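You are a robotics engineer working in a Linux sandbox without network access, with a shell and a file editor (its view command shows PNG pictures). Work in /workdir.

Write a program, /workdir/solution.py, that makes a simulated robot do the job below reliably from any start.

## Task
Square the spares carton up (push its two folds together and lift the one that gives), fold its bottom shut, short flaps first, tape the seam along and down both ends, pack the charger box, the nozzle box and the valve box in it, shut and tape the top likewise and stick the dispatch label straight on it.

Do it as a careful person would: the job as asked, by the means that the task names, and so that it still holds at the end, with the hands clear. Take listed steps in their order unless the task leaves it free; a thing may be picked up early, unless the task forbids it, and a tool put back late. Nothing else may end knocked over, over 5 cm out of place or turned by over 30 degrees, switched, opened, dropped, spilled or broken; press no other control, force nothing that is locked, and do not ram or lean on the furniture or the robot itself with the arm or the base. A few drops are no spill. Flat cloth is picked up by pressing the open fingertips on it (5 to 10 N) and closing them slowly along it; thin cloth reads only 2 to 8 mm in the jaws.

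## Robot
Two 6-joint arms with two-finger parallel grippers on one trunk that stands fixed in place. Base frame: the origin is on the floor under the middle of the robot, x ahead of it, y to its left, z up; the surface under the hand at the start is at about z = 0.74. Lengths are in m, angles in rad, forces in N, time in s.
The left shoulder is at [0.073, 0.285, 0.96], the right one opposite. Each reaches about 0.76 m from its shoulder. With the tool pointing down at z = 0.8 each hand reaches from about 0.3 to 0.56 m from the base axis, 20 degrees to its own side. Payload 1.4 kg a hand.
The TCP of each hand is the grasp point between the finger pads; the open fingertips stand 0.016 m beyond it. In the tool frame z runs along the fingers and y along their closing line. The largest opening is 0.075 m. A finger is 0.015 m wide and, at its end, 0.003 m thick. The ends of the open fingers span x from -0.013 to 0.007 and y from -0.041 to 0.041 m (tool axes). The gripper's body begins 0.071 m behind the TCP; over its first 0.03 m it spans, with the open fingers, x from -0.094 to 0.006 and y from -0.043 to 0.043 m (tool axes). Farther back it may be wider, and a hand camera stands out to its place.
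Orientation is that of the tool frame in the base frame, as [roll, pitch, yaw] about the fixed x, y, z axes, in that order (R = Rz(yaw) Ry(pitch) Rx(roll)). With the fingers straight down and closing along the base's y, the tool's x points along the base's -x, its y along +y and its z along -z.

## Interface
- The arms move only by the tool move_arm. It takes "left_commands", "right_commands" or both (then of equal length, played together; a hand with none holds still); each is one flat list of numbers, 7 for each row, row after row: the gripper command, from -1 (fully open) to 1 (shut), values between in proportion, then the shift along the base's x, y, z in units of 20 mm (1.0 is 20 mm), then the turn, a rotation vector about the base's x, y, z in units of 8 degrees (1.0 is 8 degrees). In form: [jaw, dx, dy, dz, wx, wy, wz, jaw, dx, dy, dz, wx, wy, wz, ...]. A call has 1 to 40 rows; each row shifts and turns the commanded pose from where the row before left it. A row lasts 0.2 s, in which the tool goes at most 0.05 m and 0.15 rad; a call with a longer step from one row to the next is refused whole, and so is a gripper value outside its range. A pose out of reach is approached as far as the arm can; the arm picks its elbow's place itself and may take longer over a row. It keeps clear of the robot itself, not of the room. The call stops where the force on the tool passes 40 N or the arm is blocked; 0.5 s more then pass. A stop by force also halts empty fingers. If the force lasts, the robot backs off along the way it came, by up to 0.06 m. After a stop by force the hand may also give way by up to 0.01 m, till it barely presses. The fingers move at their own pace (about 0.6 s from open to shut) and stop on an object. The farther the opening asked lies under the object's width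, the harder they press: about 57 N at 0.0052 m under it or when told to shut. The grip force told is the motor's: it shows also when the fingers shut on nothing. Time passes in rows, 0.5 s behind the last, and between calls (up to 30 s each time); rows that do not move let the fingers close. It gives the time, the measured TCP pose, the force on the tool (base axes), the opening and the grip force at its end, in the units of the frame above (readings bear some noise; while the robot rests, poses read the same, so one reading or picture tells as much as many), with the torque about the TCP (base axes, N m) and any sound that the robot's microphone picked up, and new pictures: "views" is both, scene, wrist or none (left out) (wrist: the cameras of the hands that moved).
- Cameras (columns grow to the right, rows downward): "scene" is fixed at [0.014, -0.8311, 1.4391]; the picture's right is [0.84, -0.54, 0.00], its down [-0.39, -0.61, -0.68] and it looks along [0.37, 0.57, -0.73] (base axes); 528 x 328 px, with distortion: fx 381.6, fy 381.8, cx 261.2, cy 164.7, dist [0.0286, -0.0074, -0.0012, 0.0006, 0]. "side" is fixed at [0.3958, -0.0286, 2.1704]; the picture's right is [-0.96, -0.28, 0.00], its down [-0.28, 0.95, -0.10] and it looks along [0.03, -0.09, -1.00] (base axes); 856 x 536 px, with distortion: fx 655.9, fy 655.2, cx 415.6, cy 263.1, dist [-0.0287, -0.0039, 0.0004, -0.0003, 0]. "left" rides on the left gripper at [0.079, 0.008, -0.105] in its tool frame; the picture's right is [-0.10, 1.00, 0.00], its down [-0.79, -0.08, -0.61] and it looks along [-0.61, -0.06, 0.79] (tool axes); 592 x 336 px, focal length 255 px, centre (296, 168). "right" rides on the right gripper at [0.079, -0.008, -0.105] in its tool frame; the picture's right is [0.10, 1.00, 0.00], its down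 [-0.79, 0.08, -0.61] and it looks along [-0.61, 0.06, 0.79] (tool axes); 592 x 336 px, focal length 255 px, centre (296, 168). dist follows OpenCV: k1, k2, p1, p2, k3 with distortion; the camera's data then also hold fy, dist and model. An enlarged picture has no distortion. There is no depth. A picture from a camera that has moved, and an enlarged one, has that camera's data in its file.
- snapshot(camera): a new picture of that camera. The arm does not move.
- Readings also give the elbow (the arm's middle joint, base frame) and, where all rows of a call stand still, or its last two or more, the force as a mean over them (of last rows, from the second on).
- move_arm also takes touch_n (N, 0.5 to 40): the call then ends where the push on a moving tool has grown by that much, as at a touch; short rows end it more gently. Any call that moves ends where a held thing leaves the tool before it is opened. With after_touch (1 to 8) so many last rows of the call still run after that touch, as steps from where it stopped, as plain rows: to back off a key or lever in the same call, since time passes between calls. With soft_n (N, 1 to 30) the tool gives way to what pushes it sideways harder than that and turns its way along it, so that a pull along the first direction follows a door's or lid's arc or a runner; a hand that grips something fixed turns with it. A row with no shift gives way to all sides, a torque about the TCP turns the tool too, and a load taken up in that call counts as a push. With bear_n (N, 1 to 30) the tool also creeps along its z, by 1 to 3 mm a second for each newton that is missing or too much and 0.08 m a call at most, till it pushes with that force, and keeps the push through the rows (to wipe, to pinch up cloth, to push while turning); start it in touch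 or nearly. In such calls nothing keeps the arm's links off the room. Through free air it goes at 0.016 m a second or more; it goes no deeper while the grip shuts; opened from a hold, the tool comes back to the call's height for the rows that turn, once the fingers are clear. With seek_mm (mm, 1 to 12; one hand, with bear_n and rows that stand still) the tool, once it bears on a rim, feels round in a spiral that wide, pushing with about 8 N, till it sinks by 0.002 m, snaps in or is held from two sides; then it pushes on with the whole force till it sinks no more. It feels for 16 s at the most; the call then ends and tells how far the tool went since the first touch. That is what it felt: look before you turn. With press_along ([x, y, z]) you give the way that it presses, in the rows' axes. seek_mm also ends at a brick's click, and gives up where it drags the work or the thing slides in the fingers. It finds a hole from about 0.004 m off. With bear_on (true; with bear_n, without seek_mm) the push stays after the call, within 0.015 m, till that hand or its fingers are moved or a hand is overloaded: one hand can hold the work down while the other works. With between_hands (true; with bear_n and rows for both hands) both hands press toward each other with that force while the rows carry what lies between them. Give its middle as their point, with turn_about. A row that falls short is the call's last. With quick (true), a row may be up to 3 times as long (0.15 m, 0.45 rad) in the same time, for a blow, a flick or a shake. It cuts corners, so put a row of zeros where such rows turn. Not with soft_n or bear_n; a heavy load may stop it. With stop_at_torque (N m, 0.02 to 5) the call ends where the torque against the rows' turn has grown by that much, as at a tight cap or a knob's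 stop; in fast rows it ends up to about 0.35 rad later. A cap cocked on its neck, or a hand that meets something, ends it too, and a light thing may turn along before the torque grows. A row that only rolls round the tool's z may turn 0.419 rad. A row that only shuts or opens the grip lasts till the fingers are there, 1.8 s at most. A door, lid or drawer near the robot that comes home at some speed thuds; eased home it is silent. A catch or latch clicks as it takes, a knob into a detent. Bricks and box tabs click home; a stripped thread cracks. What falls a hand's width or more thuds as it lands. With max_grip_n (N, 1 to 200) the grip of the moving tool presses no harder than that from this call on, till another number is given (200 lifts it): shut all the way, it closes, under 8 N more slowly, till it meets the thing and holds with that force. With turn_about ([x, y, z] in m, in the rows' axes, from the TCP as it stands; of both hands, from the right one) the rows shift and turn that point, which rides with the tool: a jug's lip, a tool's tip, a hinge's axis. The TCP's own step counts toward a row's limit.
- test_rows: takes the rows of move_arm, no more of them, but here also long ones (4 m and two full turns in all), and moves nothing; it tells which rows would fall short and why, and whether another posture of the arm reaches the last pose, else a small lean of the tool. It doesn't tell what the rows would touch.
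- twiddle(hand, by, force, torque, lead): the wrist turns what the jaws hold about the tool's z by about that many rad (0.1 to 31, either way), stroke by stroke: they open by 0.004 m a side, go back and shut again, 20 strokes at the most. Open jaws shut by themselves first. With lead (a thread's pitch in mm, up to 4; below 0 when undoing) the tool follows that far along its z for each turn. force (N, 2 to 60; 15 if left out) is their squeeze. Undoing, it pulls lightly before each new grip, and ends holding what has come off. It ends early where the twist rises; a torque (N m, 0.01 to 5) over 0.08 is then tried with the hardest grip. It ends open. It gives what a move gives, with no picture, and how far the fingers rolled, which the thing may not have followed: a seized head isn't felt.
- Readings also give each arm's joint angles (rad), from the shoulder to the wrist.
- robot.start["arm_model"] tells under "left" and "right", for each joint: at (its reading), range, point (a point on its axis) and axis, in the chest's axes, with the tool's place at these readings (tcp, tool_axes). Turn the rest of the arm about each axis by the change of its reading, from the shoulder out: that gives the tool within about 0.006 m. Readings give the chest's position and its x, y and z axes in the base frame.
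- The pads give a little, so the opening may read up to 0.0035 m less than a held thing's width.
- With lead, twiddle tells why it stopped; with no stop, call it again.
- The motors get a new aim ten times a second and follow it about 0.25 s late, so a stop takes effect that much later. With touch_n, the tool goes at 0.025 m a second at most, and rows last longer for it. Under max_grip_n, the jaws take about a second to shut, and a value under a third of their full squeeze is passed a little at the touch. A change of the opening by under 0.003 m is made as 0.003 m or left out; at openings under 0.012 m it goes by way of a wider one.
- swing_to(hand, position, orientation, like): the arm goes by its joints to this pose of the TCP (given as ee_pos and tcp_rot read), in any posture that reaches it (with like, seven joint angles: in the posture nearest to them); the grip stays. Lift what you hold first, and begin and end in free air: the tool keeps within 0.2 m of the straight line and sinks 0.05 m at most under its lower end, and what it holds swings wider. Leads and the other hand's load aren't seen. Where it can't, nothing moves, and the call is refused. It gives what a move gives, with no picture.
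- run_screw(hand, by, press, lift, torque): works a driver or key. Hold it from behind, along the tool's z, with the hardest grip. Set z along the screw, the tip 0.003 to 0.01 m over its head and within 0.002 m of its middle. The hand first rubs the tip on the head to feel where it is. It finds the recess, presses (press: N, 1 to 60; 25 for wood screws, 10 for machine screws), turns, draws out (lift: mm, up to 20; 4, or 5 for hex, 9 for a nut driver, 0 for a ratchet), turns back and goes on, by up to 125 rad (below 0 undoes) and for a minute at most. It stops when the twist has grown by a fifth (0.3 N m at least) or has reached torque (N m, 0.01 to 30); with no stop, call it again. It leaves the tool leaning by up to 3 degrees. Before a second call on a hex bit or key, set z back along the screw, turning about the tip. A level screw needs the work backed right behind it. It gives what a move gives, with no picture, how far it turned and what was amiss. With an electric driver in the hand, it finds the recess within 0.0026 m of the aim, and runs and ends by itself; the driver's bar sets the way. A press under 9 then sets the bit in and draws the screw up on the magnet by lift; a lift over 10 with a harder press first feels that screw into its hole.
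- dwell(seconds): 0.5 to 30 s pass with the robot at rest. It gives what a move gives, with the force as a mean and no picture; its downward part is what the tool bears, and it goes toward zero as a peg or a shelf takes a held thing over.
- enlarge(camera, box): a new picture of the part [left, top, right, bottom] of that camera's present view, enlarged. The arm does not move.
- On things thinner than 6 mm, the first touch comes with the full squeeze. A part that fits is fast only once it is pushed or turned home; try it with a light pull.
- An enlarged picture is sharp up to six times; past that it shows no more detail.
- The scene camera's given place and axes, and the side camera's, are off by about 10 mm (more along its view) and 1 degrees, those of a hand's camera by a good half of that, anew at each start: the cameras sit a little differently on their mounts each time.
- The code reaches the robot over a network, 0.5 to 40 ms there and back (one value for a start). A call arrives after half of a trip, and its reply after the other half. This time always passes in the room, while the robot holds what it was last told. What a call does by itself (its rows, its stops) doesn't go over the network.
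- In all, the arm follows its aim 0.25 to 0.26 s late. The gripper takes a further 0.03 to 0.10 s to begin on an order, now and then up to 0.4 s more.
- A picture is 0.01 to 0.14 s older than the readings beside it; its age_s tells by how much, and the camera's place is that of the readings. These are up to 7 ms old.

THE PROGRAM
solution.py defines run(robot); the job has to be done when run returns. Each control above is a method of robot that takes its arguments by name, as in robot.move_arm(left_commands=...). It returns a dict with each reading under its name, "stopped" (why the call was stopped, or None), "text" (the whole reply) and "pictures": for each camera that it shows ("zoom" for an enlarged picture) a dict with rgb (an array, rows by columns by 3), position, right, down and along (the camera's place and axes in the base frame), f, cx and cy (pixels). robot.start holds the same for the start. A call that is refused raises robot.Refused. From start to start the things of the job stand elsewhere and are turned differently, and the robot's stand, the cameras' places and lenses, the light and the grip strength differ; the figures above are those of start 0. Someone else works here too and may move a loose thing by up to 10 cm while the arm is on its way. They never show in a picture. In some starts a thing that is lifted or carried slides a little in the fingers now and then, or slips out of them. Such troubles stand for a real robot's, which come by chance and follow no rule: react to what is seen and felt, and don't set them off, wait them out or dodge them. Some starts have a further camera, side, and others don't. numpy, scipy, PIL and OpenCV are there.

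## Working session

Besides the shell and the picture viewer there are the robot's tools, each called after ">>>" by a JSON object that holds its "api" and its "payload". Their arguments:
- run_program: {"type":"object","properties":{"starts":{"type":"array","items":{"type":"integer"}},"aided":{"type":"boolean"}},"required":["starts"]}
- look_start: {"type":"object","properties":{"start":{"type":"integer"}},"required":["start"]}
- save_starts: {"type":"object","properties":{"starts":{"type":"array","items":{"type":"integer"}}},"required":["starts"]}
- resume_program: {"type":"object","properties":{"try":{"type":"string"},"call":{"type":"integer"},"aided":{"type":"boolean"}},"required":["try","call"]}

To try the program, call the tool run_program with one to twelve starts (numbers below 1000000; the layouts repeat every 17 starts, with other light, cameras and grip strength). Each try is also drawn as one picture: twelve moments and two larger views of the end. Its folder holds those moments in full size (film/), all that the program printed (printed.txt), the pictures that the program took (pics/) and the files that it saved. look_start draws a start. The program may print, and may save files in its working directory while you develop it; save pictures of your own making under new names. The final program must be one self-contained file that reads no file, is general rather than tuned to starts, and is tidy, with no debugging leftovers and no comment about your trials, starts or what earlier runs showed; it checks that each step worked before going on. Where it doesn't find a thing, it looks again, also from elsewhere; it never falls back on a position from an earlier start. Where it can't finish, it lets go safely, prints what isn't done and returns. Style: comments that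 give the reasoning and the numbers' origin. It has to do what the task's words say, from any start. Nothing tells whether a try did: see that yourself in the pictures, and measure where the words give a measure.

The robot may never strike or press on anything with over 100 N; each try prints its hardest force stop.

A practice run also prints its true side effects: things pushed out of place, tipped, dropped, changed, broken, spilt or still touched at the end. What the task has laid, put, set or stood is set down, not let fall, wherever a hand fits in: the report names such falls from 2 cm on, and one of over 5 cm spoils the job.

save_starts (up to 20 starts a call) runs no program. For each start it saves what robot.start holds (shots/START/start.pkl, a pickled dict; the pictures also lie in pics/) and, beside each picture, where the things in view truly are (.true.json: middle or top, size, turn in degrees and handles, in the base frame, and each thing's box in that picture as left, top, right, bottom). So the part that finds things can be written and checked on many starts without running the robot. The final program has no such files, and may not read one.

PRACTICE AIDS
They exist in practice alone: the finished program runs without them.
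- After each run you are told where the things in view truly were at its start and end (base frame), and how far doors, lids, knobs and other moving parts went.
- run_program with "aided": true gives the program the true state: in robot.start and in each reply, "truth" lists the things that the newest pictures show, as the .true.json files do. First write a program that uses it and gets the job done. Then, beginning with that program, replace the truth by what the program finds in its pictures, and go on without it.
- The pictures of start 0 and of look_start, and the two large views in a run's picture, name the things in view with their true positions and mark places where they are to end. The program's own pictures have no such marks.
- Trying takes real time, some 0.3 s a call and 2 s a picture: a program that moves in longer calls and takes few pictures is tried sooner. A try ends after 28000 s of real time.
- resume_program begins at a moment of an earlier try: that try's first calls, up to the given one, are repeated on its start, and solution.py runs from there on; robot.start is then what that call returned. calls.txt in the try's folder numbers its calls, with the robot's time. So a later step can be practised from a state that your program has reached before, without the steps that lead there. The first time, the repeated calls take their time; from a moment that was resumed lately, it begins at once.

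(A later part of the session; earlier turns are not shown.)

```bash
cd /workdir; sed -n 1,405p src/e_look.py
```

```text
# ---------------------------------------------------------------------------------------------
# Keeping track of the bench
# ---------------------------------------------------------------------------------------------

PARKED = vec(-0.3, -1.0, 2.2, 1.3, 1.57, 0)     # drawn back over its own mount, out of the fixed cameras' way
BODY = [Block((-0.04, 0, 1.1), np.eye(3), (0.16, 0.16, 0.9)), Block((0.055, 0, 0.87), np.eye(3), (0.23, 0.91, 0.05))]   # pole and plate
# Till the bench has been seen, the arms stay above anything low on it, and off its far part where tall things stand.
UNSEEN = [Block((0.5, 0, TABLE), np.eye(3), (0.6, 2, 0.2)), Block((0.9, 0, 0.8), np.eye(3), (0.72, 2, 0.6))]
NEAR_SPREAD = dict(x=0.02, y=0.02, yaw=8)
# Away from the carton, on which they were calibrated, the cameras disagree by up to 20 mm.
FAR_OFF = dict(stray=0.007, reaches=(0.025, 0.02, 0.012, 0.006, 0.004, 0.003))
LOOSE = ("gun", *BOXES)


class Bench:
    """The robot, its cameras, and where everything is believed to be."""

    def __init__(self, robot):
        self.rig = Rig(robot)
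        self.arms = self.rig.arms
        pictures = robot.start["pictures"]
        self.errors = {name: self.arms[name].error if name in HANDS else np.zeros(6) for name in pictures}
        self.gains = {name: np.ones(3) for name in pictures}        # these take out each camera's colour cast
        self.first = {name: View(name, picture, self) for name, picture in pictures.items()}
        self.things, self.unseen, self.table_edges = {}, UNSEEN, None
        self.packed, self.taped = [], 0     # the boxes in the carton, and how many seams are taped
        self.first_box = None               # how far right of the carton's middle the first box lies
        self.taken = None                   # what a hand has taken up: its name, the hand, where it lay, and the pick
        self.fallen = set()                 # things whose place is only a guess
        self.maybe = []                     # other values that the carton may have, should the present step go wrong
        self.hidden = {}                    # which flaps did not show at the last look, and so kept their values
        self.whim = 0.0                     # chance costs in the plans, so that a step is not tried again in just the same way
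        self.gun_home = self.gun_left = None
        self.label = None                   # the left hand's grasp on the label while it has it
        self.stuck, self.rubbed = 0, False  # on which side of the seam the label lies, and whether it is rubbed down

    def other(self, hand):
        return self.arms[HANDS[hand == "left"]]

    def blocks(self, *without):
        return BODY + self.unseen + [b for name, values in self.things.items() if name not in without for b in obstacle(name, values)]

    def travel(self, hand, goal, *without, **options):
        self.rig.travel(hand, goal, self.blocks(*without), **options)

    def park(self, *hands):
        for hand in hands:
            if norm(self.arms[hand].aim - PARKED) > 0.1:
                self.travel(hand, PARKED)

    def room(self, points, *without):
        """The least gap from each set of points to the things on the bench."""
        spheres = np.concatenate([points, 0 * points[..., :1]], -1)
        return np.min([block.gap(spheres).min(-1) for block in self.blocks(*without)], axis=0)

    def on_table(self, points):
        """How far inside the table's edges each point lies."""
        return -(points[..., :2] @ self.table_edges[:, :2].T + self.table_edges[:, 2]).max(-1)

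    def eases(self, hand, ways, *without, touched=(), beside=None):
        """How well a hand can take each of these waypoints: 1 with 0.3 rad and 15 mm to spare, below 0 not at all.
        Its fingertips may touch the blocks in touched; the other hand takes the waypoints in beside meanwhile, or else is parked."""
        arm, other = self.arms[hand], self.other(hand)
        q, spare = map(np.array, zip(*map(arm.joints, ways)))
        strain = vec(*[norm(arm.give(posture) @ way.push) if way.push.any() else 0 for posture, way in zip(q, ways)])
        ease = np.minimum(arm.ease(q, spare) / 0.3, 1 - (strain - 0.7 * STRAIN) / STRAIN * 1.5)
        if ease.max() < -0.3:
            return ease - 3
        gap = self.rig.clearance(hand, q, self.blocks(*without), ways[0].jaw, touched)
        between = sphere_gap(arm.bulk(ways), other.bulk(beside)) if beside else sphere_gap(arm.spheres(q, ways[0].jaw), other.spheres(PARKED, OPEN, False))
        gap = np.minimum(gap, between - 0.015)        # both arms stray
        return np.minimum(np.minimum(ease, gap / 0.015), 1) - 3 * (ease < -0.3)

    def comfort(self, *arguments, **options):
        return self.eases(*arguments, **options).min()

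    @staticmethod
    def require(ease, what):
        """The arms are modelled about 10 mm too fat, so a plan is only refused beyond that."""
        if ease < -0.7:
            raise Trouble("there is no room to " + what)

    def plan_turns(self, hand, path, options, cartons, beside=None):
        """Tool axes for each waypoint of path(axes), from the options [(cost, axes)], so that the hand has room beside
        the carton (as it is at each waypoint) and turns little. Gives them, and the least ease on the way."""
        costs, axes = map(np.array, zip(*options))
        paths = [path([R] * len(cartons)) for R in axes]
        turns = np.arccos(np.clip((np.einsum("aij,bij->ab", axes, axes) - 1) / 2, -1, 1))
        total, eases, before = np.zeros(len(axes)), [], []
        for i, carton in enumerate(cartons):
            eases.append(self.eases(hand, [p[i] for p in paths], "carton", touched=carton.blocks(), beside=beside and beside[i] and [beside[i]]))
            through = total + 0.5 * turns + 3 * turns ** 2
            before.append(through.argmin(1))
            total = through.min(1) + costs + (1 - eases[-1]) ** 2
        chosen = [total.argmin()]
        for links in before[:0:-1]:
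            chosen.insert(0, links[chosen[0]])
        return axes[chosen], min(ease[i] for ease, i in zip(eases, chosen))

    def choose(self, score, options, steady=False):
        """Of the options (each with its cost first), the one that scores best after its cost, and its score."""
        best, best_score, best_net = None, -np.inf, -np.inf
        whims = self.rig.random.random(len(options)) * (0 if steady else self.whim)
        for cost, *option in sorted([(cost + whim, *rest) for whim, (cost, *rest) in zip(whims, options)], key=lambda o: o[0]):
            if 1 - cost <= best_net:
                break
            value = score(*option)
            if value - cost > best_net:
                best, best_score, best_net = option, value, value - cost
        return best, best_score

    def snap(self, hand):
        """A picture from a hand's camera. It is older than its readings, so the arm has to be at rest."""
        for _ in range(3):
            before = self.arms[hand].q
            picture = self.rig.call("snapshot", camera=hand)["pictures"][hand]
            if np.abs(self.arms[hand].q - before).max() < 0.002:
                break
            self.rig.call("dwell", seconds=0.5)
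        return View(hand, picture, self)

    def zooms(self, point, radius):
        """Enlarged pictures round a point, from each fixed camera that has it in view."""
        views = []
        for name, view in self.first.items():
            uv = view.project(point)
            if name not in HANDS and ((uv > 0) & (uv < view.size)).all():
                half = min(view.f * radius / norm(point - view.place) / view.size[1], 0.5) * view.size
                uv = np.clip(uv, half, view.size - half)
                reply = self.rig.call("enlarge", camera=name, box=[int(v) for v in (*(uv - half), *(uv + half))])
                views.append(View(name, reply["pictures"]["zoom"], self))
        return views

    def vantages(self, hand, target, distances, heights=(45, 60, 78)):
        """Free postures in which the hand's camera has the target in the upper part of its picture, above the fingers."""
        arm, camera = self.arms[hand], self.first[hand]
        postures = []
        for distance in distances:
            for height in heights:
                for around in range(0, 360, 20):
                    sight = heading(around) * cos(height) - Z * sin(height)
                    for roll in range(-90, 91, 30):
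                        R = frame(sight, heading(around - 90)) @ turn(Z, roll) @ turn(X, -8) @ camera.axes.T
                        q, spare = arm.joints(Way(target - sight * distance - R @ camera.place, R))
                        if arm.ease(q, spare) > 0.1 and abs(q[0]) < 1.5:
                            postures.append(q)
        postures = np.reshape(postures, (-1, 6))
        postures = postures[self.rig.clearance(hand, postures, self.blocks()) > 0.035]
        if not len(postures):
            raise Trouble(f"the {hand} hand finds no place to look from")
        return postures

    def look(self, hand, target, distance=0.3, count=1, heights=(45, 60, 78), side=np.zeros(3)):
        """Pictures of the target from count places: the handiest one (on this side), and then others well apart from it."""
        arm = self.arms[hand]
        postures = self.vantages(hand, target, (distance, distance * 1.25), heights)
        p, R, _ = arm.true(postures)
        sights = unit(target - p - R @ self.first[hand].place)
        views, cost = [], 8 * np.maximum(sights @ side, -0.6)
        for _ in range(count):
            best = np.argmin(cost + norm(postures - arm.aim))
            self.travel(hand, postures[best])
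            views.append(self.snap(hand))
            cost += 8 * np.maximum(0, 0.6 - norm(sights - sights[best]))
        return views

    def find_flat(self, views):
        """The flat carton: a tan rectangle whose upper layer has its slots 35 mm from the middle, toward the left fold."""
        size = (LENGTH + WIDTH, LONG_WALL + 2 * FLAP)
        score, x, y, yaw = rectangles(views, "card in any light", TABLE + 0.008, size, 0.03, wanted=1)[0]
        return flat_carton(x, y, yaw) if score > 0.35 else None

    def slots_first(self, views, values):
        """The flat carton's values, turned by half a turn if its slots lie on the other side."""
        carton, dark = Carton(values), []
        for along in (-0.035, 0.035):
            points = carton.centre + Z * 0.006 + np.outer(np.r_[-0.12:-0.06:8j, 0.06:0.12:8j], carton.w) + carton.u * along
            lines = points[:, None] + np.linspace(-0.012, 0.012, 25)[:, None] * carton.u
            shades = np.vstack([sample(np.float32(v.rgb[..., 0]), v.project(lines[v.sees(points)])) for v in views])
            dark.append(np.mean(1 - shades.min(1) / (np.median(shades, axis=1) + 1)))
        return dict(values, yaw=wrap(values["yaw"] + 180 * (dark[1] > dark[0])))

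    def balance(self, views, carton):
        """Set each camera's gains so that the flat carton shows in the same colour to all."""
        points = Carton(carton).points()
        for camera in {view.camera for view in views}:
            pixels = [(view.rgb, view.project(points[view.sees(points)]).astype(int)) for view in views if view.camera == camera]
            colours = np.vstack([rgb[uv[:, 1], uv[:, 0]] + 1.0 for rgb, uv in pixels])
            if len(colours) > 100:
                self.gains[camera] = np.clip(CARD / np.median(colours / colours[:, 1:2], axis=0), 0.8, 1.25)

    def calibrate(self):
        """Find the errors of both arms and all cameras, with the flat carton as the target."""
        self.park(*HANDS)
        middle = vec(0.45, -0.2, TABLE)
        views = self.zooms(middle, 1.0)
        carton = self.find_flat(views) or self.find_flat(views + self.look("right", middle, 0.4, 3))
        if not carton:
            raise Trouble("the flat carton was not found")
        middle = Carton(carton).centre
        self.park(*HANDS)
        views = self.zooms(middle, 0.3)
        for hand in HANDS[::-1]:
            # Twelve postures as unlike as can be show each joint's error to about 2 mm at the fingers.
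            postures = self.vantages(hand, middle, (0.28, 0.36, 0.44), (38, 50, 65, 80))
            chosen = [postures[np.argmin(norm(postures - self.arms[hand].aim))]]
            while len(chosen) < 12:
                chosen.append(postures[np.argmax(np.min([norm((postures - q) * vec(2, 1.5, 1, 1, 1, 0.7)) for q in chosen], 0))])
            while chosen:
                self.travel(hand, chosen.pop(np.argmin(norm(chosen - self.arms[hand].aim))))
                views.append(self.snap(hand))
            self.park(hand)
        self.balance(views, carton)
        spread = dict(x=0.03, y=0.03, yaw=6, **{v.camera: ERROR_SPREAD if v.camera in HANDS else FIXED_SPREAD for v in views})
        for reaches in ((0.05, 0.04, 0.025, 0.012), (0.05, 0.025, 0.012, 0.006, 0.004, 0.003)):
            carton = fit(views, carton_model, dict(carton, **{name: 0 * e for name, e in self.errors.items()}), spread, reaches)
            support, carton = carton.support, self.slots_first(views, flat_carton(carton["x"], carton["y"], carton["yaw"]))
        return support, carton, views

    def candidates(self, name, views, rest):
        """Rough places at which a thing may be, from maps of its paint."""
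        if name == "leaflet":
            return [search(views[::4], leaflet_model, dict(x=0.8, y=-0.2, yaw=0), 0.22, 35, 0.02)]
        if name == "feeder":
            found = rectangles(views, "white", TABLE + FEEDER[2], LABEL, wanted=4)
            return [dict(x=x, y=y, yaw=a) for _, x, y, yaw in found for a in (yaw, yaw + 180)]
        _, axes = resting(name, dict(x=0, y=0, yaw=0, rest=rest))
        if name == "gun":
            found = rectangles(views, "red", TABLE + 0.038, (0.126, 0.028), wanted=2)
            return [dict(zip("xy", vec(x, y, 0) - turn(Z, a) @ axes @ HANDLE.centre), yaw=a, rest=rest)
                    for _, x, y, yaw in found for a in (yaw, yaw + 180)]
        # A box lies on a free part of the table; one that has slipped out of a hand may also have landed on the feeder.
        size, grounds = np.abs(axes) @ BOXES[name][0], {0: np.minimum(self.map_gaps("leaflet", "feeder", "gun"), self.on_table(PLAN)) > 0.015}
        if name in self.fallen:
            grounds[FEEDER[2]] = self.map_gaps("feeder") < 0
        return [dict(name=name, x=x, y=y, yaw=a, rest=rest, raised=raised) for raised, allowed in grounds.items()
                for _, x, y, yaw in rectangles(views, BOXES[name][1], TABLE + raised + size[2], size[:2], allowed=allowed, wanted=4) for a in (yaw, yaw + 90)]

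    def map_gaps(self, *names):
        """How far each cell of the map is from the feet of these things, as far as they have been found."""
        points = np.dstack([PLAN, np.full(PLAN.shape[:2], TABLE + 0.03), np.zeros(PLAN.shape[:2])])
        return np.min([np.ones(PLAN.shape[:2])] + [b.gap(points) for name in names if name in self.things for b in obstacle(name, self.things[name])], 0)

    def find(self, name, views, screens, rests=(0,)):
        """Find a thing anywhere in these views; None if nothing fits well. In doubt, it rests in the proper way."""
        for view in views:
            view.screens = screens
        fits = [fit(views, MODELS[name], guess, NEAR_SPREAD, **FAR_OFF) for rest in rests for guess in self.candidates(name, views, rest)]
        best = max(fits, key=lambda found: found.merit() * (0.9 if found.get("rest") else 1))
        self.note_find(name, views, fits)
        return best if best.support > 0.35 and best.count > 25 else None

    def refit(self, name, views, *variants, **spread):
        """Bring a thing's values up to date, from the last ones or variants of them. If it was moved, it is sought 13 cm round.
        Gives whether it was found."""
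        model, spread = MODELS[name], dict(NEAR_SPREAD, **spread)
        guesses = [dict(self.things[name], **variant) for variant in variants or [{}]]
        for view in views:
            view.screens = self.blocks(name)
        fitting = partial(fit, views, model, spread=spread, **({} if name == "carton" else FAR_OFF))
        best = max(map(fitting, guesses), key=Fit.merit)
        if best.support < (0.6 if name == "carton" else 0.75) and best.seen > 20:
            best = max([best] + [fitting(search(views, model, guess, 0.13, 40)) for guess in guesses], key=Fit.merit)
        if name == "carton" and not best["lying"]:
            best = fit(views, model, self.read_flaps(views, best), dict(spread, shear=5 * (not best["sealed"])))
        if best.support > (0.3 if best.count > 100 else 0.4) and best.count > 20:
            self.things[name] = best
        return self.things[name] is best

    def read_flaps(self, views, values):
        """The carton's values with its upper flaps' angles measured by their free edges, which show even against other card."""
        angles = np.arange(-70, 126, 1.5)
        for name in FLAPS[::-1]:
            carton = Carton(values)
            _, along, _, length, _ = carton.wall(name)
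            hinge, out, normal = carton.flap(name, angles[:, None])
            score, edge = -np.abs(angles - values[name]) / 12, out * (FLAP - 0.001)
            for view in views:
                screens, view.screens = view.screens, view.screens + carton.blocks(name)
                for side in (-1, 1):
                    ends = [hinge + normal * side * BOARD / 2 + along * s * (length / 2 - 0.002) for s in (-1, 1)]
                    score += view.contrast(ends[0] + edge, ends[1] + edge) + 0.3 * sum(view.contrast(end + 0.3 * edge, end + edge) for end in ends)
                # Where a flap would show against the table or the room, the paint has to be card.
                face = hinge + (out * FLAP * 0.85)[:, None] + np.linspace(-0.45, 0.45, 16)[:, None] * along * length
                score -= (view.sees(face) * (1 - sample(view.paint("card"), view.project(face)))).sum(1)
                view.screens = screens
            self.hidden[name] = score.max() < 5     # an edge in plain view scores 15 to 50
            if not self.hidden[name]:
                values = dict(values, **{name: angles[score.argmax()]})
        return values

    def centre(self, name):
        return np.mean([block.centre for block in obstacle(name, self.things[name])], axis=0)

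    def glance(self, target, *hands):
        """A last look before a touch, from where the hands are: has somebody moved the target or a thing near it?
        Small changes of the target are taken over. Gives how far off that place the first hand sees it.
        When a step is tried again, all has just been looked at from elsewhere, so a poor view here does not stop it."""
        views = [self.snap(hand) for hand in hands] + self.zooms(self.centre(target), 0.3)
        near = [name for name in self.things if name in LOOSE and norm(self.centre(name) - self.centre(target)) < 0.45]
        stray = np.zeros(3)
        for name in dict.fromkeys([target] + near):
            before = self.things[name]
            if not self.refit(name, views):
                if name == target and not self.whim:
                    raise Trouble(f"the {name} is not where it was")
                continue
            after = self.things[name]
            shift = np.hypot(after["x"] - before["x"], after["y"] - before["y"])
            if shift > 0.015 or abs(after["yaw"] - before["yaw"]) > 12 if name == target else shift > 0.03 and after.count > 50:
                raise Trouble(f"the {name} was moved")
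            if name == target:
                stray = after.strays[hands[0]]
            else:
                self.things[name] = before
        return stray

    def see_held(self, hand, grasp, parts):
        """Measure how a thing sits in the jaws: it can slide along them and turn about their closing line. Gives the grasp as it is."""
        def model(values):
            origin, axes = held(values)
            return parts(p + R @ origin, R @ axes)

        arm = self.arms[hand]
        views = [self.snap(hand)] + self.zooms(arm.here().p, 0.2)
        if not arm.holds():
            raise Trouble(f"the {hand} hand has lost its hold")
        p, R, _ = arm.true()
        for view in views:
            view.screens = self.blocks()
        spread = dict(slid=vec(0.015, 0.001, 0.008), turned=vec(0.02, 0.15, 0.02))
        best = max((fit(views, model, dict(grasp, slid=grasp["slid"] + X * d), spread) for d in (0, 0.02, 0.04, -0.02)), key=Fit.merit)
        self.note_gun(best, views, hand)
        return best if best.support > 0.35 else grasp

    def refresh(self, *names):
        """Look for these things anew, each with the hand on its side."""
        for hand in HANDS:
            own = [name for name in names if (self.centre(name)[1] < -0.2) == (hand == "right") and name not in self.fallen]
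            for count in (2, 3):
                if own:
                    middle = np.mean([self.centre(name) for name in own], axis=0)
                    views = self.look(hand, middle, 0.32, count) + self.zooms(middle, 0.3)
                    own = [name for name in own if not self.refit(name, views)]
            self.fallen.update(own)
        for name in self.fallen.intersection(names):
            self.seek(name)

    def seek(self, name):
        """Look for a thing that may lie any way up: first near where it is believed to be, then all over the table."""
        views = []
        for spots in ([self.centre(name)[:2]], [(0.3, -0.5), (0.55, -0.5), (0.6, -0.2), (0.3, 0.1), (0.55, 0.1)]):
            for x, y in spots:
                hand = "left" if y > -0.15 else "right"
                with suppress(Trouble):
                    self.park(self.other(hand).name)
                    views += self.look(hand, vec(x, y, TABLE), 0.34, 4 if len(spots) == 1 else 2) + self.zooms(vec(x, y, TABLE), 0.35)
            found = views and self.find(name, views, self.blocks(name), range(len(RESTS[name])))
            if found:
                self.things[name] = found
                self.fallen.remove(name)
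                return
        raise Trouble(f"the {name} was not found")

    def find_table(self, views):
        """The table's edges: the hull of the large patches of its paint. The floor shows greenish here and there, in small ones."""
        for view in views:
            view.screens = BODY
        _, patch = cv2.connectedComponents(cv2.morphologyEx(np.uint8(plan_view(views, "table", TABLE)[0] > 0.7), cv2.MORPH_OPEN, np.ones((7, 7))))
        area = np.bincount(patch.ravel()) * CELL ** 2
        self.table_edges = ConvexHull(PLAN[(patch > 0) & (area[patch] > 0.04)]).equations

    def survey(self):
        """Calibrate, then find the table's edge and everything on the table."""
        for enough in (0.7, 0.6, 0.5):      # a poor fit means that the carton was moved meanwhile, or that the light is bad
            support, carton, views = self.calibrate()
            self.note("calibrated", support, truth=False)
            if support > enough:
                break
        else:
            raise Trouble("the cameras could not be calibrated")
        self.things["carton"] = carton
        for view in views:
            view.maps.pop("robot", None)
        middle = Carton(carton).centre
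        views = views[::2] + self.zooms(middle, 1.0)
        self.find_table(views)
        for hand, names, spots in (("right", ("leaflet", "gun"), [(0.45, -0.6), (0.65, -0.3)]),
                                   ("left", ("feeder", *BOXES), [(0.35, 0.12), (0.55, 0.15)])):
            for count in (1, 3):
                missing = [name for name in names if name not in self.things]
                if missing:
                    views += [v for spot in spots for v in self.look(hand, vec(*spot, TABLE), 0.36, count)]
                for name in missing:
                    found = self.find(name, views, BODY)
                    if found:
                        self.things[name] = found
            self.park(hand)
        self.find_table(views)
        missing = [name for name in MODELS if name not in self.things]
        if missing:
            raise Trouble("not found: " + ", ".join(missing))
        self.unseen = []
```

```bash
cd /workdir; sed -n 1,300p src/f_square.py
```

```text
# ---------------------------------------------------------------------------------------------
# Squaring the carton up
# ---------------------------------------------------------------------------------------------

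WORK_YAW = -62          # with the seam at this bearing, the right arm can take the gun over both ends


class Squarer(Bench):
    """Pushes the carton about, opens it into a tube and stands that on end."""

    @property
    def carton(self):
        return Carton(self.things["carton"])

    def spot(self):
        """Where both arms work best: 0.4 m out and 0.2 m to the right, if the table's edge and the leaflet allow."""
        front = leaflet_front(self.things["leaflet"]).corners()[:, 0].min()
        return next((x for x in np.arange(min(0.40, front - 0.17), 0.5, 0.005) if self.on_table(vec(x, -0.2)) > 0.12), 0.5), -0.2

    def see_carton(self, *variants, hands=HANDS):
        """Fit the carton anew from all cameras; these hands go where they see it well, and if need be both do."""
        opened = max(variant.get("shear", 0) for variant in (self.carton.values, *variants)) > FLAT
        middle, give = self.carton.centre, 10 * (opened and not self.carton.sealed)
        for hands, count in ((hands, 1), (HANDS, 3)):
            views = [view for hand in hands for view in self.look(hand, middle, 0.36, count)]
            views += [self.snap(hand) for hand in HANDS if hand not in hands] + self.zooms(middle, 0.3)
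            if self.refit("carton", views, *variants, shear=give) and (count > 1 or self.carton.lying or not any(map(self.hidden.get, LONGS))):
                self.maybe = []
                return
        raise Trouble("the carton is not as it should be")

    def pushes(self, goal):
        """Straight pushes on the carton's outline [(start, direction, length)], those first that bring it nearest to goal.

        It slides as a plate whose friction acts 0.7 of the way to its corners; the fingertip holds within 30 degrees of square."""
        carton = self.carton
        flat = carton.shear < 10
        firm = flat or not carton.lying     # on a lying tube only the end walls are firm, between the flaps
        half = vec(LENGTH / 2 + WIDTH / 2 * flat + BOARD, LONG_WALL / 2 + FLAP if carton.lying else WIDTH / 2 + BOARD, 0)
        sides = [(side, np.cross(Z, side)) for side in (X, Y, -X, -Y) if firm or side[0]]
        reach, arm_of_friction = half * 0.8 if firm else vec(0, LONG_WALL / 2.5, 0), min(0.7 * norm(half), 0.14)
        starts, inward, ways = map(np.array, zip(*[(side * half + s * along * reach, -side, -turn(Z, carton.yaw + slant) @ side)
                                                   for side, along in sides for s in np.linspace(-1, 1, 7) for slant in (-25, 0, 25)]))
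        rim = np.vstack([side * half + np.linspace(-1, 1, 9)[:, None] * np.cross(Z, side) * half for side in (X, Y, -X, -Y)])
        place, yaw = np.tile(vec(*carton.centre[:2], TABLE + 0.02), (len(ways), 1)), np.full(len(ways), np.radians(carton.yaw))
        allowed = min(0.012, self.room(place[0] + rim @ turn(Z, carton.yaw).T, "carton") - 0.002)
        found, alive = [], np.ones(len(ways), bool)

        def off():
            return np.hypot(norm(place[:, :2] - vec(goal["x"], goal["y"])), 0.2 * np.radians(wrap(np.degrees(yaw) - goal["yaw"])))

        before = off()
        for step in range(1, 15):
            axes = spin(Z, yaw)
            lever = np.cross(Z, (axes @ starts[..., None])[..., 0])
            force = ways - lever * ((lever * ways).sum(1) / (arm_of_friction ** 2 + norm(lever) ** 2))[:, None]
            place, yaw = place + 0.01 * force, yaw + 0.01 * (lever * force).sum(1) / arm_of_friction ** 2
            alive &= (unit(force) * (axes @ inward[..., None])[..., 0]).sum(1) > cos(30)
            alive &= self.room(place[:, None] + rim @ np.swapaxes(axes, 1, 2), "carton") > allowed
            alive &= self.on_table(place) > min(0.11, self.on_table(carton.centre) - 0.003)
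            after = off()
            found += [(after[i], i, 0.01 * step) for i in np.flatnonzero(alive & (after < before - 0.006))]
        height = TABLE + 0.018 * (not flat) if carton.lying else carton.top[2] - 0.04     # a push higher up would shear a lying tube
        best = {i: length for _, i, length in sorted(found, reverse=True)}
        order = dict.fromkeys(i for _, i, _ in sorted(found))
        return [(vec(*carton.centre[:2], height) + turn(Z, carton.yaw) @ starts[i], ways[i], best[i]) for i in order]

    def shove(self, goal):
        """One push with a fingertip toward the goal; False if there is none that helps."""
        carton = self.carton

        def ways(R):
            first = start - 0.022 * direction
            lift = Z * 0.004 * (self.on_table(first) < 0.01)        # to pass over the table's edge
            before, end = tip_at(first + lift, R, 0), tip_at(start + lift / 2 + (length - 0.004) * direction, R, 0, 1.5 * direction)
            return [before.back(0.05), before.shifted(Z * 0.006), before, end, end.shifted(-0.02 * direction).back(0.04)]

        def score(hand, R):
            # A finger that leans into its way digs into the table, as friction swings it down.
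            arm = self.arms[hand]
            give = arm.give(arm.joints(ways(R)[2])[0])[2]
            return min(self.comfort(hand, ways(R)[:3], "carton", touched=carton.blocks()), self.comfort(hand, ways(R)[3:], "carton"),
                       1 if start[2] > TABLE else 1.2 - give @ direction / give[2])

        for start, direction, length in self.pushes(goal)[:40]:
            options = [(abs(tilt) / 150 + abs(off) / 400 + abs(roll) / 400, hand, pointing(bearing(start - arm.mount) + off, tilt, roll))
                       for hand, arm in self.arms.items() for tilt in (-45, -25, 0, 20, 45) for off in (-50, 0, 50) for roll in (-60, 0, 60)]
            (hand, R), ease = self.choose(score, options)
            if ease > 0.3:
                break
        else:
            return False
        self.park(self.other(hand).name)
        self.travel(hand, ways(R)[0])
        self.maybe = [dict(zip("xy", carton.centre + direction * length * 0.7))]
        self.rig.move(speed=0.08, **{hand: ways(R)[1]})
        self.rig.trim(hand)
        self.rig.move(speed=0.05, **{hand: ways(R)[2:]})
        self.see_carton({}, *self.maybe, hands=[hand])
        return True

    def clear_gun(self):
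        """Get the tape gun out of the carton's way; gives whether it was moved."""
        raise NotImplementedError

    def bring(self, yaw, ease, enough):
        """Push the carton to a place near the work spot, till ease(carton) says that the next step has room enough."""
        def score(goal):
            return min(ease(goal), self.room(goal.points(), "carton") / 0.02)

        if ease(self.carton) < enough:
            x, y = self.spot()
            places = [((abs(dx - 0.04) + abs(dy + 0.04)) * 2 + abs(twist) / 100, self.carton.but(x=x + dx, y=y + dy, yaw=yaw + twist))
                      for dx in (0.02, 0.04, 0.06) for dy in (0.04, 0, -0.04, -0.08, -0.12, -0.16) for twist in (-12, 0, 12)]
            (goal,), best = self.choose(score, places)
            if best < 0.7 and self.clear_gun():
                (goal,), best = self.choose(score, places)
            self.note("bring", goal.centre, goal.yaw, best, truth=False)
            for _ in range(12):
                if not self.shove(goal.values) or ease(self.carton) > enough:
                    break
        if ease(self.carton) < enough - 0.6:
            raise Trouble("the carton could not be pushed to a place with room")

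    @staticmethod
    def squeeze(carton, steps, slide, lean, left_ahead, right_ahead):
        """Waypoints of both hands' shut fingertips at the two folds, for steps of (shear, force, share of the slide).

        The left one leans toward its fold and is pressed on the table as a stop. The right one stands upright
        and takes its fold up along the arc. Once the tube is well open, both slide it to the right. Then the right
        finger leans over its fold and bears down on it, so that friction on the table can take the left one's place."""
        u, w = carton.u, carton.w
        fold = vec(*carton.centre[:2], TABLE) - u * ((LENGTH + WIDTH * cos(carton.shear)) / 2 + 0.006)
        upright, left, right = frame(-Z, -w), [], []
        for shear, force, share in steps:
            shear = max(shear, carton.shear * (share == 0))
            at, wall, anchored, over = fold + u * slide * share, u * cos(shear) + Z * sin(shear), shear < 62, ramp(shear, 100, 30)
            R = turn(w, -lean - (45 - lean) * share) @ turn(u, left_ahead) @ upright
            left.append(tip_at(at - u * (0.005 + 0.008 * (force == 0)) + wall * 0.028 * (not anchored), R, 0, u * force - Z * (2 + 0.6 * force) * (anchored and force > 0)))
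            # The fold rides 8 to 20 mm up the finger's outer face, which flares by 15 degrees.
            face = turn(w, -15 - 20 * over) @ np.column_stack([u, Z])
            tip = WIDTH * wall + face @ vec(0.004, -min(0.008 + 0.00012 * shear, 0.02, WIDTH * sin(shear) - 0.003))
            R = turn(w, -20 * over) @ turn(u, right_ahead + 0.2 * min(shear, 90)) @ upright
            right.append(tip_at(at + u * (LENGTH + 0.002 + 0.024 * (force == 0)) + tip, R, 0, -u * force - Z * 5 * over * (force > 0)))
        return left, right

    def plan_squeeze(self, carton):
        """The slide and the hands' leans that suit this place best, and how well they do."""
        steps = [(0, 0, 0), (30, 1, 0), (65, 1, 0), (65, 1, 0.5), (65, 1, 1), (110, 1, 1)]

        def tube(slide, shear):
            x, y, _ = carton.centre + carton.u * slide
            return carton.but(x=x, y=y).sheared(shear)

        def ways(*plan):
            return [[path[0].shifted(Z * 0.04)] + path for path in self.squeeze(carton, steps, *plan)]

        def fits(hand, *plan, **others):
            # The robot keeps 15 mm between its body and the posture that is commanded, which for a hard push lies far off.
            index = HANDS.index(hand)
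            pushing = self.arms[hand].bulk(self.squeeze(carton, [(15, 30, 0)], *plan)[index])
            return min(self.comfort(hand, ways(*plan)[index], "carton", **others), BODY[1].gap(pushing[pushing[..., 3] < 0.04]).min() / 0.015 - 1)

        # The slide makes room for the tube to lean out over its left fold, and brings it to the work spot.
        room = {slide: self.room(tube(slide, 140).points(), "carton") / 0.02 for slide in np.arange(0, 0.15, 0.02)}
        options = [(abs(tube(slide, 85).centre[1] - self.spot()[1]) * 3 + (35 - lean) / 60 + abs(ahead - 10) / 200, slide, lean, ahead)
                   for slide in room for lean in (35, 25, 15) for ahead in (10, 25, 40)]
        left, left_ease = self.choose(lambda s, *o: min(room[s], fits("left", s, *o, 0)), options)
        right, right_ease = self.choose(lambda a: min(fits("right", *left, a, beside=ways(*left, a)[0]),
                                                      self.comfort("right", self.squeeze(carton, [(142, 1, 1)], *left, a)[1], "carton")),
                                        [(abs(ahead - 10) / 200, ahead) for ahead in (-20, -5, 10, 25, 40)])
        return min(left_ease, right_ease), left + right, tube(left[0], 85)

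    def square(self):
        """Push the folds together, lift the right one, and bend the tube past square so that it stays open."""
        def both(carton):
            ease, _, tube = self.plan_squeeze(carton)
            return min(ease, self.plan_rearing(tube)[0] - 0.2) if ease > 0 else ease

        self.bring(-85, both, 0.4)
        carton, rig, left = self.carton, self.rig, self.arms["left"]
        ease, plan, tube = self.plan_squeeze(carton)
        self.note("plan", np.array(plan), ease)

        def go(*steps, share=0, hands=HANDS, **options):
            ways = self.squeeze(carton, [(*step, share) for step in steps], *plan)
            rig.move(**{hand: way for hand, way in zip(HANDS, ways) if hand in hands}, **options)
            self.note(steps[-1], span())

        def span():
            return norm(left.tip() - self.arms["right"].tip())

        def starts(height):
            return {hand: way.shifted(Z * height) for hand, (way,) in zip(HANDS, self.squeeze(carton, [(0, 0, 0)], *plan))}

        self.park(*HANDS)
        for hand, way in starts(0.04).items():
            self.travel(hand, way)
        self.glance("carton", *HANDS)
        carton = self.carton
        self.maybe = [carton.values, tube.values]
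        rig.move(speed=0.06, **starts(0.005))
        rig.trim(*HANDS)
        go((0, 2), (0, 5), speed=0.03)
        if left.miss()[2] > 0.006:
            raise Trouble("the left fingertip did not get down to the table")
        left.bias += left.q - left.aim      # this arm is stiff here: its pushes have to count from where it has come to rest
        if carton.shear < 12:
            go((15, 12), speed=0.03, wait=0.4)
            flat = span()
            # The creases give at 15 to 20 N. The soft wrists bear that only briefly, so it comes as a short push.
            for force in (26, 29, 32):
                go((15, 15), (15, force), (15, force), (18, 15), (24, 14), (30, 12), rate=60, wait=0.4)
                if span() < flat - 0.006:
                    break
                go((15, 12), speed=0.04)
            # With the fold up by 30 degrees, the fingertips are about 12 mm nearer to each other.
            if not 0.006 < flat - span() < 0.03:
                raise Trouble("the fold did not give")
        with suppress(Trouble):     # friction may keep the left fingertip from going up its wall; that counts as blocked, but does no harm
            go((45, 8), (58, 5), (65, 4), speed=0.05)
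        go((65, 4), (78, 3.5), (90, 3), (100, 2.5), (110, 2), share=1, speed=0.06)
        rig.move(left=[left.here().back(0.05), left.here().back(0.1).shifted(Z * 0.02 - carton.u * 0.03)])
        self.note("left off")
        self.park("left")
        # A crease keeps about 0.6 of the farthest bend.
        go((120, 1), (130, 0.7), (142, 0.5), share=1, hands=["right"], speed=0.05, wait=2)
        go((125, 0.1), (110, 0.1), (95, 0.1), (80, 0), share=1, hands=["right"], speed=0.07)
        rig.move(right=self.arms["right"].here().shifted(Z * 0.04 + carton.u * 0.03))
        self.things["carton"] = tube.values
        self.see_carton({}, tube.sheared(58).values, tube.sheared(30).values)
        if self.carton.shear < 70:
            raise Trouble("the tube did not stay open")

    @staticmethod
    def rearing(carton, goal, along, slant, lead):
        """The left hand's waypoints for taking the tube by its upper flap and rolling it onto its far end at goal:
        two that bring the open fingers round the flap, and those from the grip to the set-down.

        The fingers lie slanted on the flap, so that the roll is mostly one of the wrist. To keep the hand above the
        robot's plate, the flap is first bent up by lead degrees. Past 45 degrees the tube's foot would dig into the table
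        if it were dragged, so the tube is carried clear, sagging on the crease, then set down and tipped upright."""
        tool = frame(vec(sin(slant), 0, -cos(slant)), -vec(cos(slant), 0, sin(slant)))
        foot = -vec(0, WIDTH / 2 + BOARD, carton.foot)
        first, last = (c.centre + c.axes @ foot for c in (carton, goal))
        sag = 9 + lead / 4

        def way(angle, lift, bend, jaw=0):
            share = min(angle / 75, 1)
            hinge, out, _ = carton.flap("far", -bend)
            grip = (hinge + out * (FLAP - 0.019) + carton.u * along - first) @ carton.axes
            level = turn(Z, carton.yaw + share * wrap(goal.yaw - carton.yaw))
            return Way(first + share * (last - first) + Z * lift + level @ turn(X, 90 - angle) @ grip, level @ turn(X, 90 - angle - bend) @ tool, jaw)

        around = Way(way(0, 0, 0).p, way(0, 0, lead).R, 0.05)
        return [around.shifted(0.04 * turn(carton.u, -lead / 2) @ -carton.w), around, way(0, 0, lead, 0.03)] \
            + [way(angle, 0.035 * min(angle / 45, 1), np.interp(angle, (0, 50), (lead, sag))) for angle in range(15, 76, 10)] \
            + [way(75, 0, sag), way(83, 0, sag / 2), way(90, 0, 0)]

    def standing(self, carton):
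        """The carton as it should stand: at the work spot, as nearly as the other things allow."""
        x, y = self.spot()
        goals = [(abs(dx) * 4 + abs(dy) * 4 + abs(twist) / 50, carton.but(x=x + dx, y=y + dy, yaw=WORK_YAW + twist, lying=False))
                 for dx in (-0.02, 0, 0.02, 0.04) for dy in (-0.06, -0.03, 0) for twist in (-10, 0)]
        return self.choose(lambda goal: min(1, self.room(goal.points(), "carton") / 0.03), goals, steady=True)[0][0]

    def plan_rearing(self, carton):
        """The place to stand the tube at and the grip that suit it best, and how well they do."""
        goal = self.standing(carton)
        grips = [(abs(along + 0.04) * 3 + abs(slant - 58) / 100 + lead / 100, along, slant, lead)
                 for along in (-0.01, -0.04, -0.07) for slant in (45, 58, 70, 80) for lead in (12, 25, 38)]
        grip, ease = self.choose(lambda *grip: self.comfort("left", self.rearing(carton, goal, *grip), "carton"), grips)
        return ease, goal, grip

    def stand_up(self):
        """Stand the open tube on its far end."""
        self.bring(-80, lambda carton: self.plan_rearing(carton)[0], 0.05)
        rig, left = self.rig, self.arms["left"]
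        _, goal, grip = self.plan_rearing(self.carton)
        self.note("plan", np.array(grip), _, goal.centre)
        self.park("right")
        self.travel("left", self.rearing(self.carton, goal, *grip)[0])
        self.glance("carton", "left")
        ways = self.rearing(self.carton, goal, *grip)
        self.maybe = [self.carton.values, goal.values, dict(self.carton.values, x=goal.values["x"], y=goal.values["y"], yaw=goal.yaw)]
        rig.move(speed=0.06, left=ways[0])
        rig.trim("left")
        rig.move(speed=0.06, left=ways[1:3])
        rig.grip("left", 0)
        if not left.holds():
            raise Trouble("the flap was missed")
        rig.move(speed=0.08, swivel=23, left=ways[3:-3])
        self.note("up", left.width)
        rig.move(speed=0.05, left=ways[-3:])
        self.things["carton"] = goal.values
        rig.grip("left", 0.045)
        rig.move(speed=0.08, left=left.here().back(0.06).shifted(Z * 0.02))
        self.see_carton()
```

```bash
cd /workdir; awk -F'[][ ]' '$2>=1120 && $2<=1345' runs/097_start50/log.txt | sed -E 's/\| sh [0-9]+ b [^ ]+ t [^ ]+//' | cut -c1-200 | tail -70
```

```text
[1121 1457s]  .  wall(0.519,-0.201,0.792) yaw -72 tilt 90 | l miss[-7  1 -5] felt[ 1  0 -7]
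[1123 1458s]  .  wall(0.519,-0.201,0.792) yaw -72 tilt 90 | l miss[-7  4 -3] felt[  1   0 -10]
[1126 1458s] glance carton left end 95 right end 84 near 89 far 89 x 0.440 y -0.226 yaw -72 shear 90 sealed 1 (0.65 145)  wall(0.519,-0.201,0.792) yaw -72 tilt 90
[1131 1468s] glance gun x 0.494 y -0.476 yaw 47 (0.77 146) | gun 7,9,2(0.77 146)
[1140 1481s] held slid [ 3. -0.  9.] turned [  0. -17.   0.] (0.24 54) | vs truth [-12.   1. -12.]
[1141 1484s] top [-0.    -0.    -0.014] |  | l miss[-7  4 -3] felt[ 0  0 -9] r miss[-10   3 -14] felt[-1 -1 -2]
[1146 1487s] held slid [4. 0. 7.] turned [  0. -17.  -0.] (0.29 65) | vs truth [-13.   3. -11.]
[1149 1491s]  . [ -0.136  -0.05  -12.      1.      0.   ] [ 9. -1. -2.] [  0.   0. -14.] 0 |  | l miss[-8  3 -3] felt[  1  -1 -10] r miss[-4  8 -2] felt[-2 -1  2]
[1153 1494s]  . [ -0.136  -0.05  -12.      6.5     0.   ] [15. -1. -1.] [ 12.  -0. -14.] 3 |  | l miss[-9  2 -3] felt[  2  -5 -10] r miss[-5 14  1] felt[-4  3  0]
[1157 1497s]  . [-0.136 -0.03  -9.     6.5    0.   ] [14. -2. -1.] [ 14.  -0. -14.] 3 |  | l miss[-9  2 -3] felt[  2  -5 -10] r miss[-6 13 -3] felt[-6  2  4]
[1161 1501s]  . [-0.136 -0.018 -5.     6.     0.   ] [11. -2. -0.] [ 16.   0. -14.] 3 |  | l miss[-9  2 -3] felt[  2  -4 -10] r miss[-5 10 -5] felt[-5  3  5]
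[1165 1504s]  . [-0.136 -0.009 -2.     6.     0.   ] [ 8. -2.  1.] [ 18.  -0. -14.] 3 |  | l miss[-9  2 -3] felt[  2  -4 -10] r miss[-4  7 -2] felt[-4  4  2]
[1166 1505s]  . [-0.136 -0.009 -2.     0.5    0.   ] [ 2.  1. -1.] [ 18.  -0. -14.] 0 |  | l miss[-7  4 -4] felt[  1   0 -10] r miss[ 0  2 -3] felt[-3 -1  3]
[1167 1507s]  . [-0.136  0.02   2.     0.     0.   ] [ 1. -2. -1.] [ 18.  -0. -14.] 0 |  | l miss[-7  4 -4] felt[  0   0 -10]
[1169 1509s]  . [-0.114  0.02   5.     0.     0.   ] [-1. -4. -0.] [ 18.  -0. -14.] 1 |  | l miss[-7  4 -4] felt[  0   0 -10]
[1170 1510s]  . [-0.114  0.012  5.     0.     1.   ] [-2. -3. -5.] [ 18.  -0. -14.] 0 |  | l miss[-7  4 -4] felt[  0   0 -10] r miss[-3 -1 -5] felt[-1  0  2]
[1174 1513s]  . [-0.114  0.012  8.     0.     7.5  ] [ -0.  -4. -17.] [ 18.  -0. -26.] 3 |  | l miss[-7  4 -4] felt[  0   0 -10] r miss[ -5   2 -17] felt[-9 -3  3]
[1178 1516s]  . [-0.09   0.012  8.     0.     7.5  ] [ -0.  -6. -11.] [ 18.  -0. -28.] 3 |  | l miss[-7  4 -4] felt[  0   0 -10] r miss[ -6  -1 -11] felt[-6 -1  0]
[1182 1520s]  . [-0.06   0.012  8.     0.     7.5  ] [  0.  -7. -14.] [ 18.  -0. -30.] 3 |  | l miss[-7  4 -4] felt[  0   0 -10] r miss[ -8   2 -14] felt[-7 -2  1]
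[1183 1520s] up  wall(0.519,-0.201,0.792) yaw -72 tilt 90 | l miss[-7  4 -4] felt[  0   0 -10] r miss[ -8   2 -14] felt[-7 -2  1]
[1183 1520s] anchor (-0.098, 0.072) -33.0 0.038 |  | l miss[-7  4 -4] felt[  0   0 -10] r miss[ -8   2 -14] felt[-7 -2  1]
[1185 1529s] anchored  wall(0.519,-0.201,0.792) yaw -73 tilt 90 | l miss[12  7 -3] felt[-2 -1 -9] r miss[ -8   2 -14] felt[-6 -2  0]
[1189 1532s]  . [-0.03   0.012  8.     0.     7.5  ] [  0.  -8. -14.] [  0.   0. -32.] 3 |  | l miss[11  8 -5] felt[ -2  -1 -12] r miss[ -8  -1 -14] felt[-6 -2  0]
[1193 1536s]  . [-0.01   0.012 18.     0.     7.5  ] [ -0.  -8. -13.] [  0.   0. -34.] 3 |  | l miss[11  8 -6] felt[ -2  -1 -12] r miss[ -8  -1 -13] felt[-7 -1  0]
[1197 1540s]  . [ 0.01   0.012 28.     0.     7.5  ] [  1.  -7. -14.] [  0.   0. -36.] 3 |  | l miss[11  8 -6] felt[ -2  -1 -12] r miss[-10   7 -14] felt[ 0 -1 -6]
[1201 1545s]  . [ 0.03   0.012 38.     0.     7.5  ] [ -1.  -7. -13.] [  0.   0. -38.] 3 |  | l miss[11  8 -5] felt[ -2  -2 -12] r miss[ -8  -1 -13] felt[ 0  0 -6]
[1205 1549s]  . [ 0.05   0.012 47.     0.     7.5  ] [ -0. -14. -25.] [  0.   0. -40.] 3 |  | l miss[-10  31 -68] felt[-2 -1 -3] r miss[-14   0 -25] felt[ 1  0 -4]
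[1205 1549s] trouble: the roller is off its way ['attempt:2937', 'seal:2298', 'tape:2254', 'roll:2205']
[1212 1570s] trouble: the right hand did not arrive ['put_back:2896', 'return_gun:2168', 'travel:1070', 'travel:564']
[1220 1581s] see_carton carton left end 95 right end 84 near 89 far 89 x 0.403 y -0.172 yaw -51 shear 90 sealed 1 (0.35 160)  wall(0.470,-0.122,0.792) yaw -52 tilt 90
[1234 1594s] see_carton carton left end 96 right end 88 near 50 far 47 x 0.403 y -0.171 yaw -51 shear 90 sealed 1 (0.66 629)  wall(0.470,-0.122,0.792) yaw -52 tilt 90
[1234 1594s] RECOVERED
[1235 1601s] trouble: the right hand did not arrive ['put_back:2896', 'return_gun:2168', 'travel:1070', 'travel:564']
[1242 1615s] trouble: the right hand did not arrive ['put_back:2896', 'return_gun:2168', 'travel:1070', 'travel:564']
[1250 1626s] see_carton carton left end 96 right end 88 near 50 far 47 x 0.389 y -0.152 yaw -50 shear 90 sealed 1 (0.45 222)  wall(0.456,-0.102,0.792) yaw -51 tilt 90
[1264 1641s] see_carton carton left end 96 right end 88 near 46 far 46 x 0.389 y -0.152 yaw -50 shear 90 sealed 1 (0.61 631)  wall(0.456,-0.102,0.792) yaw -51 tilt 90
[1264 1641s] RECOVERED
[1265 1649s] trouble: the right hand did not arrive ['put_back:2896', 'return_gun:2168', 'travel:1070', 'travel:564']
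[1272 1662s] trouble: the right hand did not arrive ['put_back:2896', 'return_gun:2168', 'travel:1070', 'travel:564']
[1280 1673s] see_carton carton left end 96 right end 88 near 46 far 44 x 0.367 y -0.103 yaw -38 shear 90 sealed 1 (0.48 229)  wall(0.421,-0.038,0.792) yaw -39 tilt 90
[1295 1691s] see_carton carton left end 98 right end 89 near 53 far 44 x 0.367 y -0.102 yaw -38 shear 90 sealed 1 (0.62 607)  wall(0.421,-0.038,0.792) yaw -39 tilt 90
[1295 1691s] RECOVERED
[1296 1698s] trouble: the right hand did not arrive ['put_back:2896', 'return_gun:2168', 'travel:1070', 'travel:564']
[1303 1712s] trouble: the right hand did not arrive ['put_back:2896', 'return_gun:2168', 'travel:1070', 'travel:564']
[1311 1722s] see_carton carton left end 98 right end 89 near 53 far 44 x 0.364 y -0.099 yaw -37 shear 90 sealed 1 (0.69 341)  wall(0.418,-0.035,0.792) yaw -38 tilt 90
[1311 1722s] RECOVERED
[1313 1727s] trouble: the right hand did not arrive ['put_back:2896', 'return_gun:2168', 'travel:1070', 'travel:564']
[1323 1740s] held slid [-0. -2. 26.] turned [  0. -17.  -3.] (0.68 152) | vs truth [ 7. 11. -3.]
[1336 1753s] refresh gun x 0.499 y -0.483 yaw 45 (0.63 210) | gun 7,10,2(0.63 210)
[1344 1771s] see_carton carton left end 98 right end 98 near 53 far 48 x 0.363 y -0.099 yaw -37 shear 90 sealed 1 (0.88 443)  wall(0.418,-0.035,0.792) yaw -38 tilt 90
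```

```bash
cd /workdir; ls runs/097_start50/pics | awk -F_ '$1>=1136 && $1<=1325' | grep png | tr '\n' ' '; sed -n '1205,1222p' runs/097_start50/calls.txt | cut -c1-250; cat dev/P
```

```text
1137_side.png 1139_side.png 1141_side.png 1143_side.png 1145_side.png 1147_side.png 1149_side.png 1151_side.png 1153_side.png 1156_left.png 1157_right.png 1158_zoom.png 1159_zoom.png 1162_right.png 1164_right.png 1165_zoom.png 1166_zoom.png 1168_left.png 1169_zoom.png 1170_zoom.png 1173_side.png 1175_side.png 1177_side.png 1180_side.png 1182_side.png 1183_left.png 1184_zoom.png 1185_zoom.png 1188_right.png 1189_zoom.png 1190_zoom.png 1197_right.png 1198_zoom.png 1199_zoom.png 1203_right.png 1204_zoom.png 1205_zoom.png 1242_side.png 1244_side.png 1275_left.png 1278_right.png 1279_zoom.png 1280_zoom.png 1282_left.png 1284_left.png 1286_left.png 1288_right.png 1290_right.png 1292_right.png 1293_zoom.png 1294_zoom.png 1306_left.png 1309_right.png 1310_zoom.png 1311_zoom.png 1313_left.png 1315_left.png 1317_left.png 1319_right.png 1321_right.png 1323_right.png 1324_zoom.png 1325_zoom.png 1205 1548.9 s move_arm
1206 1550.9 s dwell
1207 1552.2 s move_arm
1208 1553.5 s move_arm
1209 1554.8 s move_arm
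1210 1561.3 s move_arm
1211 1569.4 s move_arm
1212 1570.3 s move_arm
1213 1572.4 s dwell
1214 1577.1 s move_arm
1215 1577.1 s snapshot
1216 1578.0 s swing_to
1217 1580.9 s move_arm
1218 1580.9 s snapshot
1219 1580.9 s enlarge
1220 1581.0 s enlarge
1221 1583.4 s move_arm
1222 1583.4 s snapshot
#!/usr/bin/env python
"""P RUN from to [x y z radius] : pictures taken between two calls (cropped round a point for fixed cameras) -> pics/a.png"""
import sys,glob,re,json
import numpy as np
from PIL import Image,ImageDraw
d=glob.glob(f'/workdir/runs/{sys.argv[1]}*')[0]; a,b=int(sys.argv[2]),int(sys.argv[3]); P=[float(v) for v in sys.argv[4:8]] or [.42,-.22,.95,.24]
kind=sys.argv[8] if len(sys.argv)>8 else ''
calls=[int(l.split()[0]) for l in open(d+'/calls.txt') if re.search('snapshot|enlarge',l)]
fs=[f for f in sorted(glob.glob(d+'/pics/*.png'),key=lambda f:int(f.split('/')[-1].split('_')[0])) if int(f.split('/')[-1].split('_')[0])>0]
calls=calls[-len(fs):] if len(calls)>=len(fs) else [0]*(len(fs)-len(calls))+calls
sel=[(c,f) for c,f in zip(calls,fs) if a<=c<=b and kind in f.split('/')[-1]]
if len(sel)>9: sel=[sel[int(i)] for i in np.linspace(0,len(sel)-1,9)]
W=400 if len(sel)>4 else 560; C=3 if len(sel)>4 else min(2,len(sel)); H=W*3//4; S=Image.new('RGB',(W*C,H*-(-len(sel)//C)))
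for k,(c,f) in enumerate(sel):
    im=Image.open(f).convert('RGB')
    if re.search('side|scene',f.split('/')[-1]):
        j=json.load(open(f[:-3]+'json')); p=np.array(P[:3])-j['position']; z=p@j['along']; u=j['cx']+j['f']*(p@j['right'])/z; v=j['cy']+j['f']*(p@j['down'])/z; r=j['f']*P[3]/z
        im=im.crop((int(u-r),int(v-r*.75),int(u+r),int(v+r*.75)))
    s=min(W/im.width,H/im.height); im=im.resize((int(im.width*s),int(im.height*s)),Image.LANCZOS); ImageDraw.Draw(im).text((4,4),str(c),fill='yellow')
    S.paste(im,((k%C)*W,(k//C)*H))
S.save('/workdir/pics/a.png'); print([(c,f.split('/')[-1]) for c,f in sel])
```

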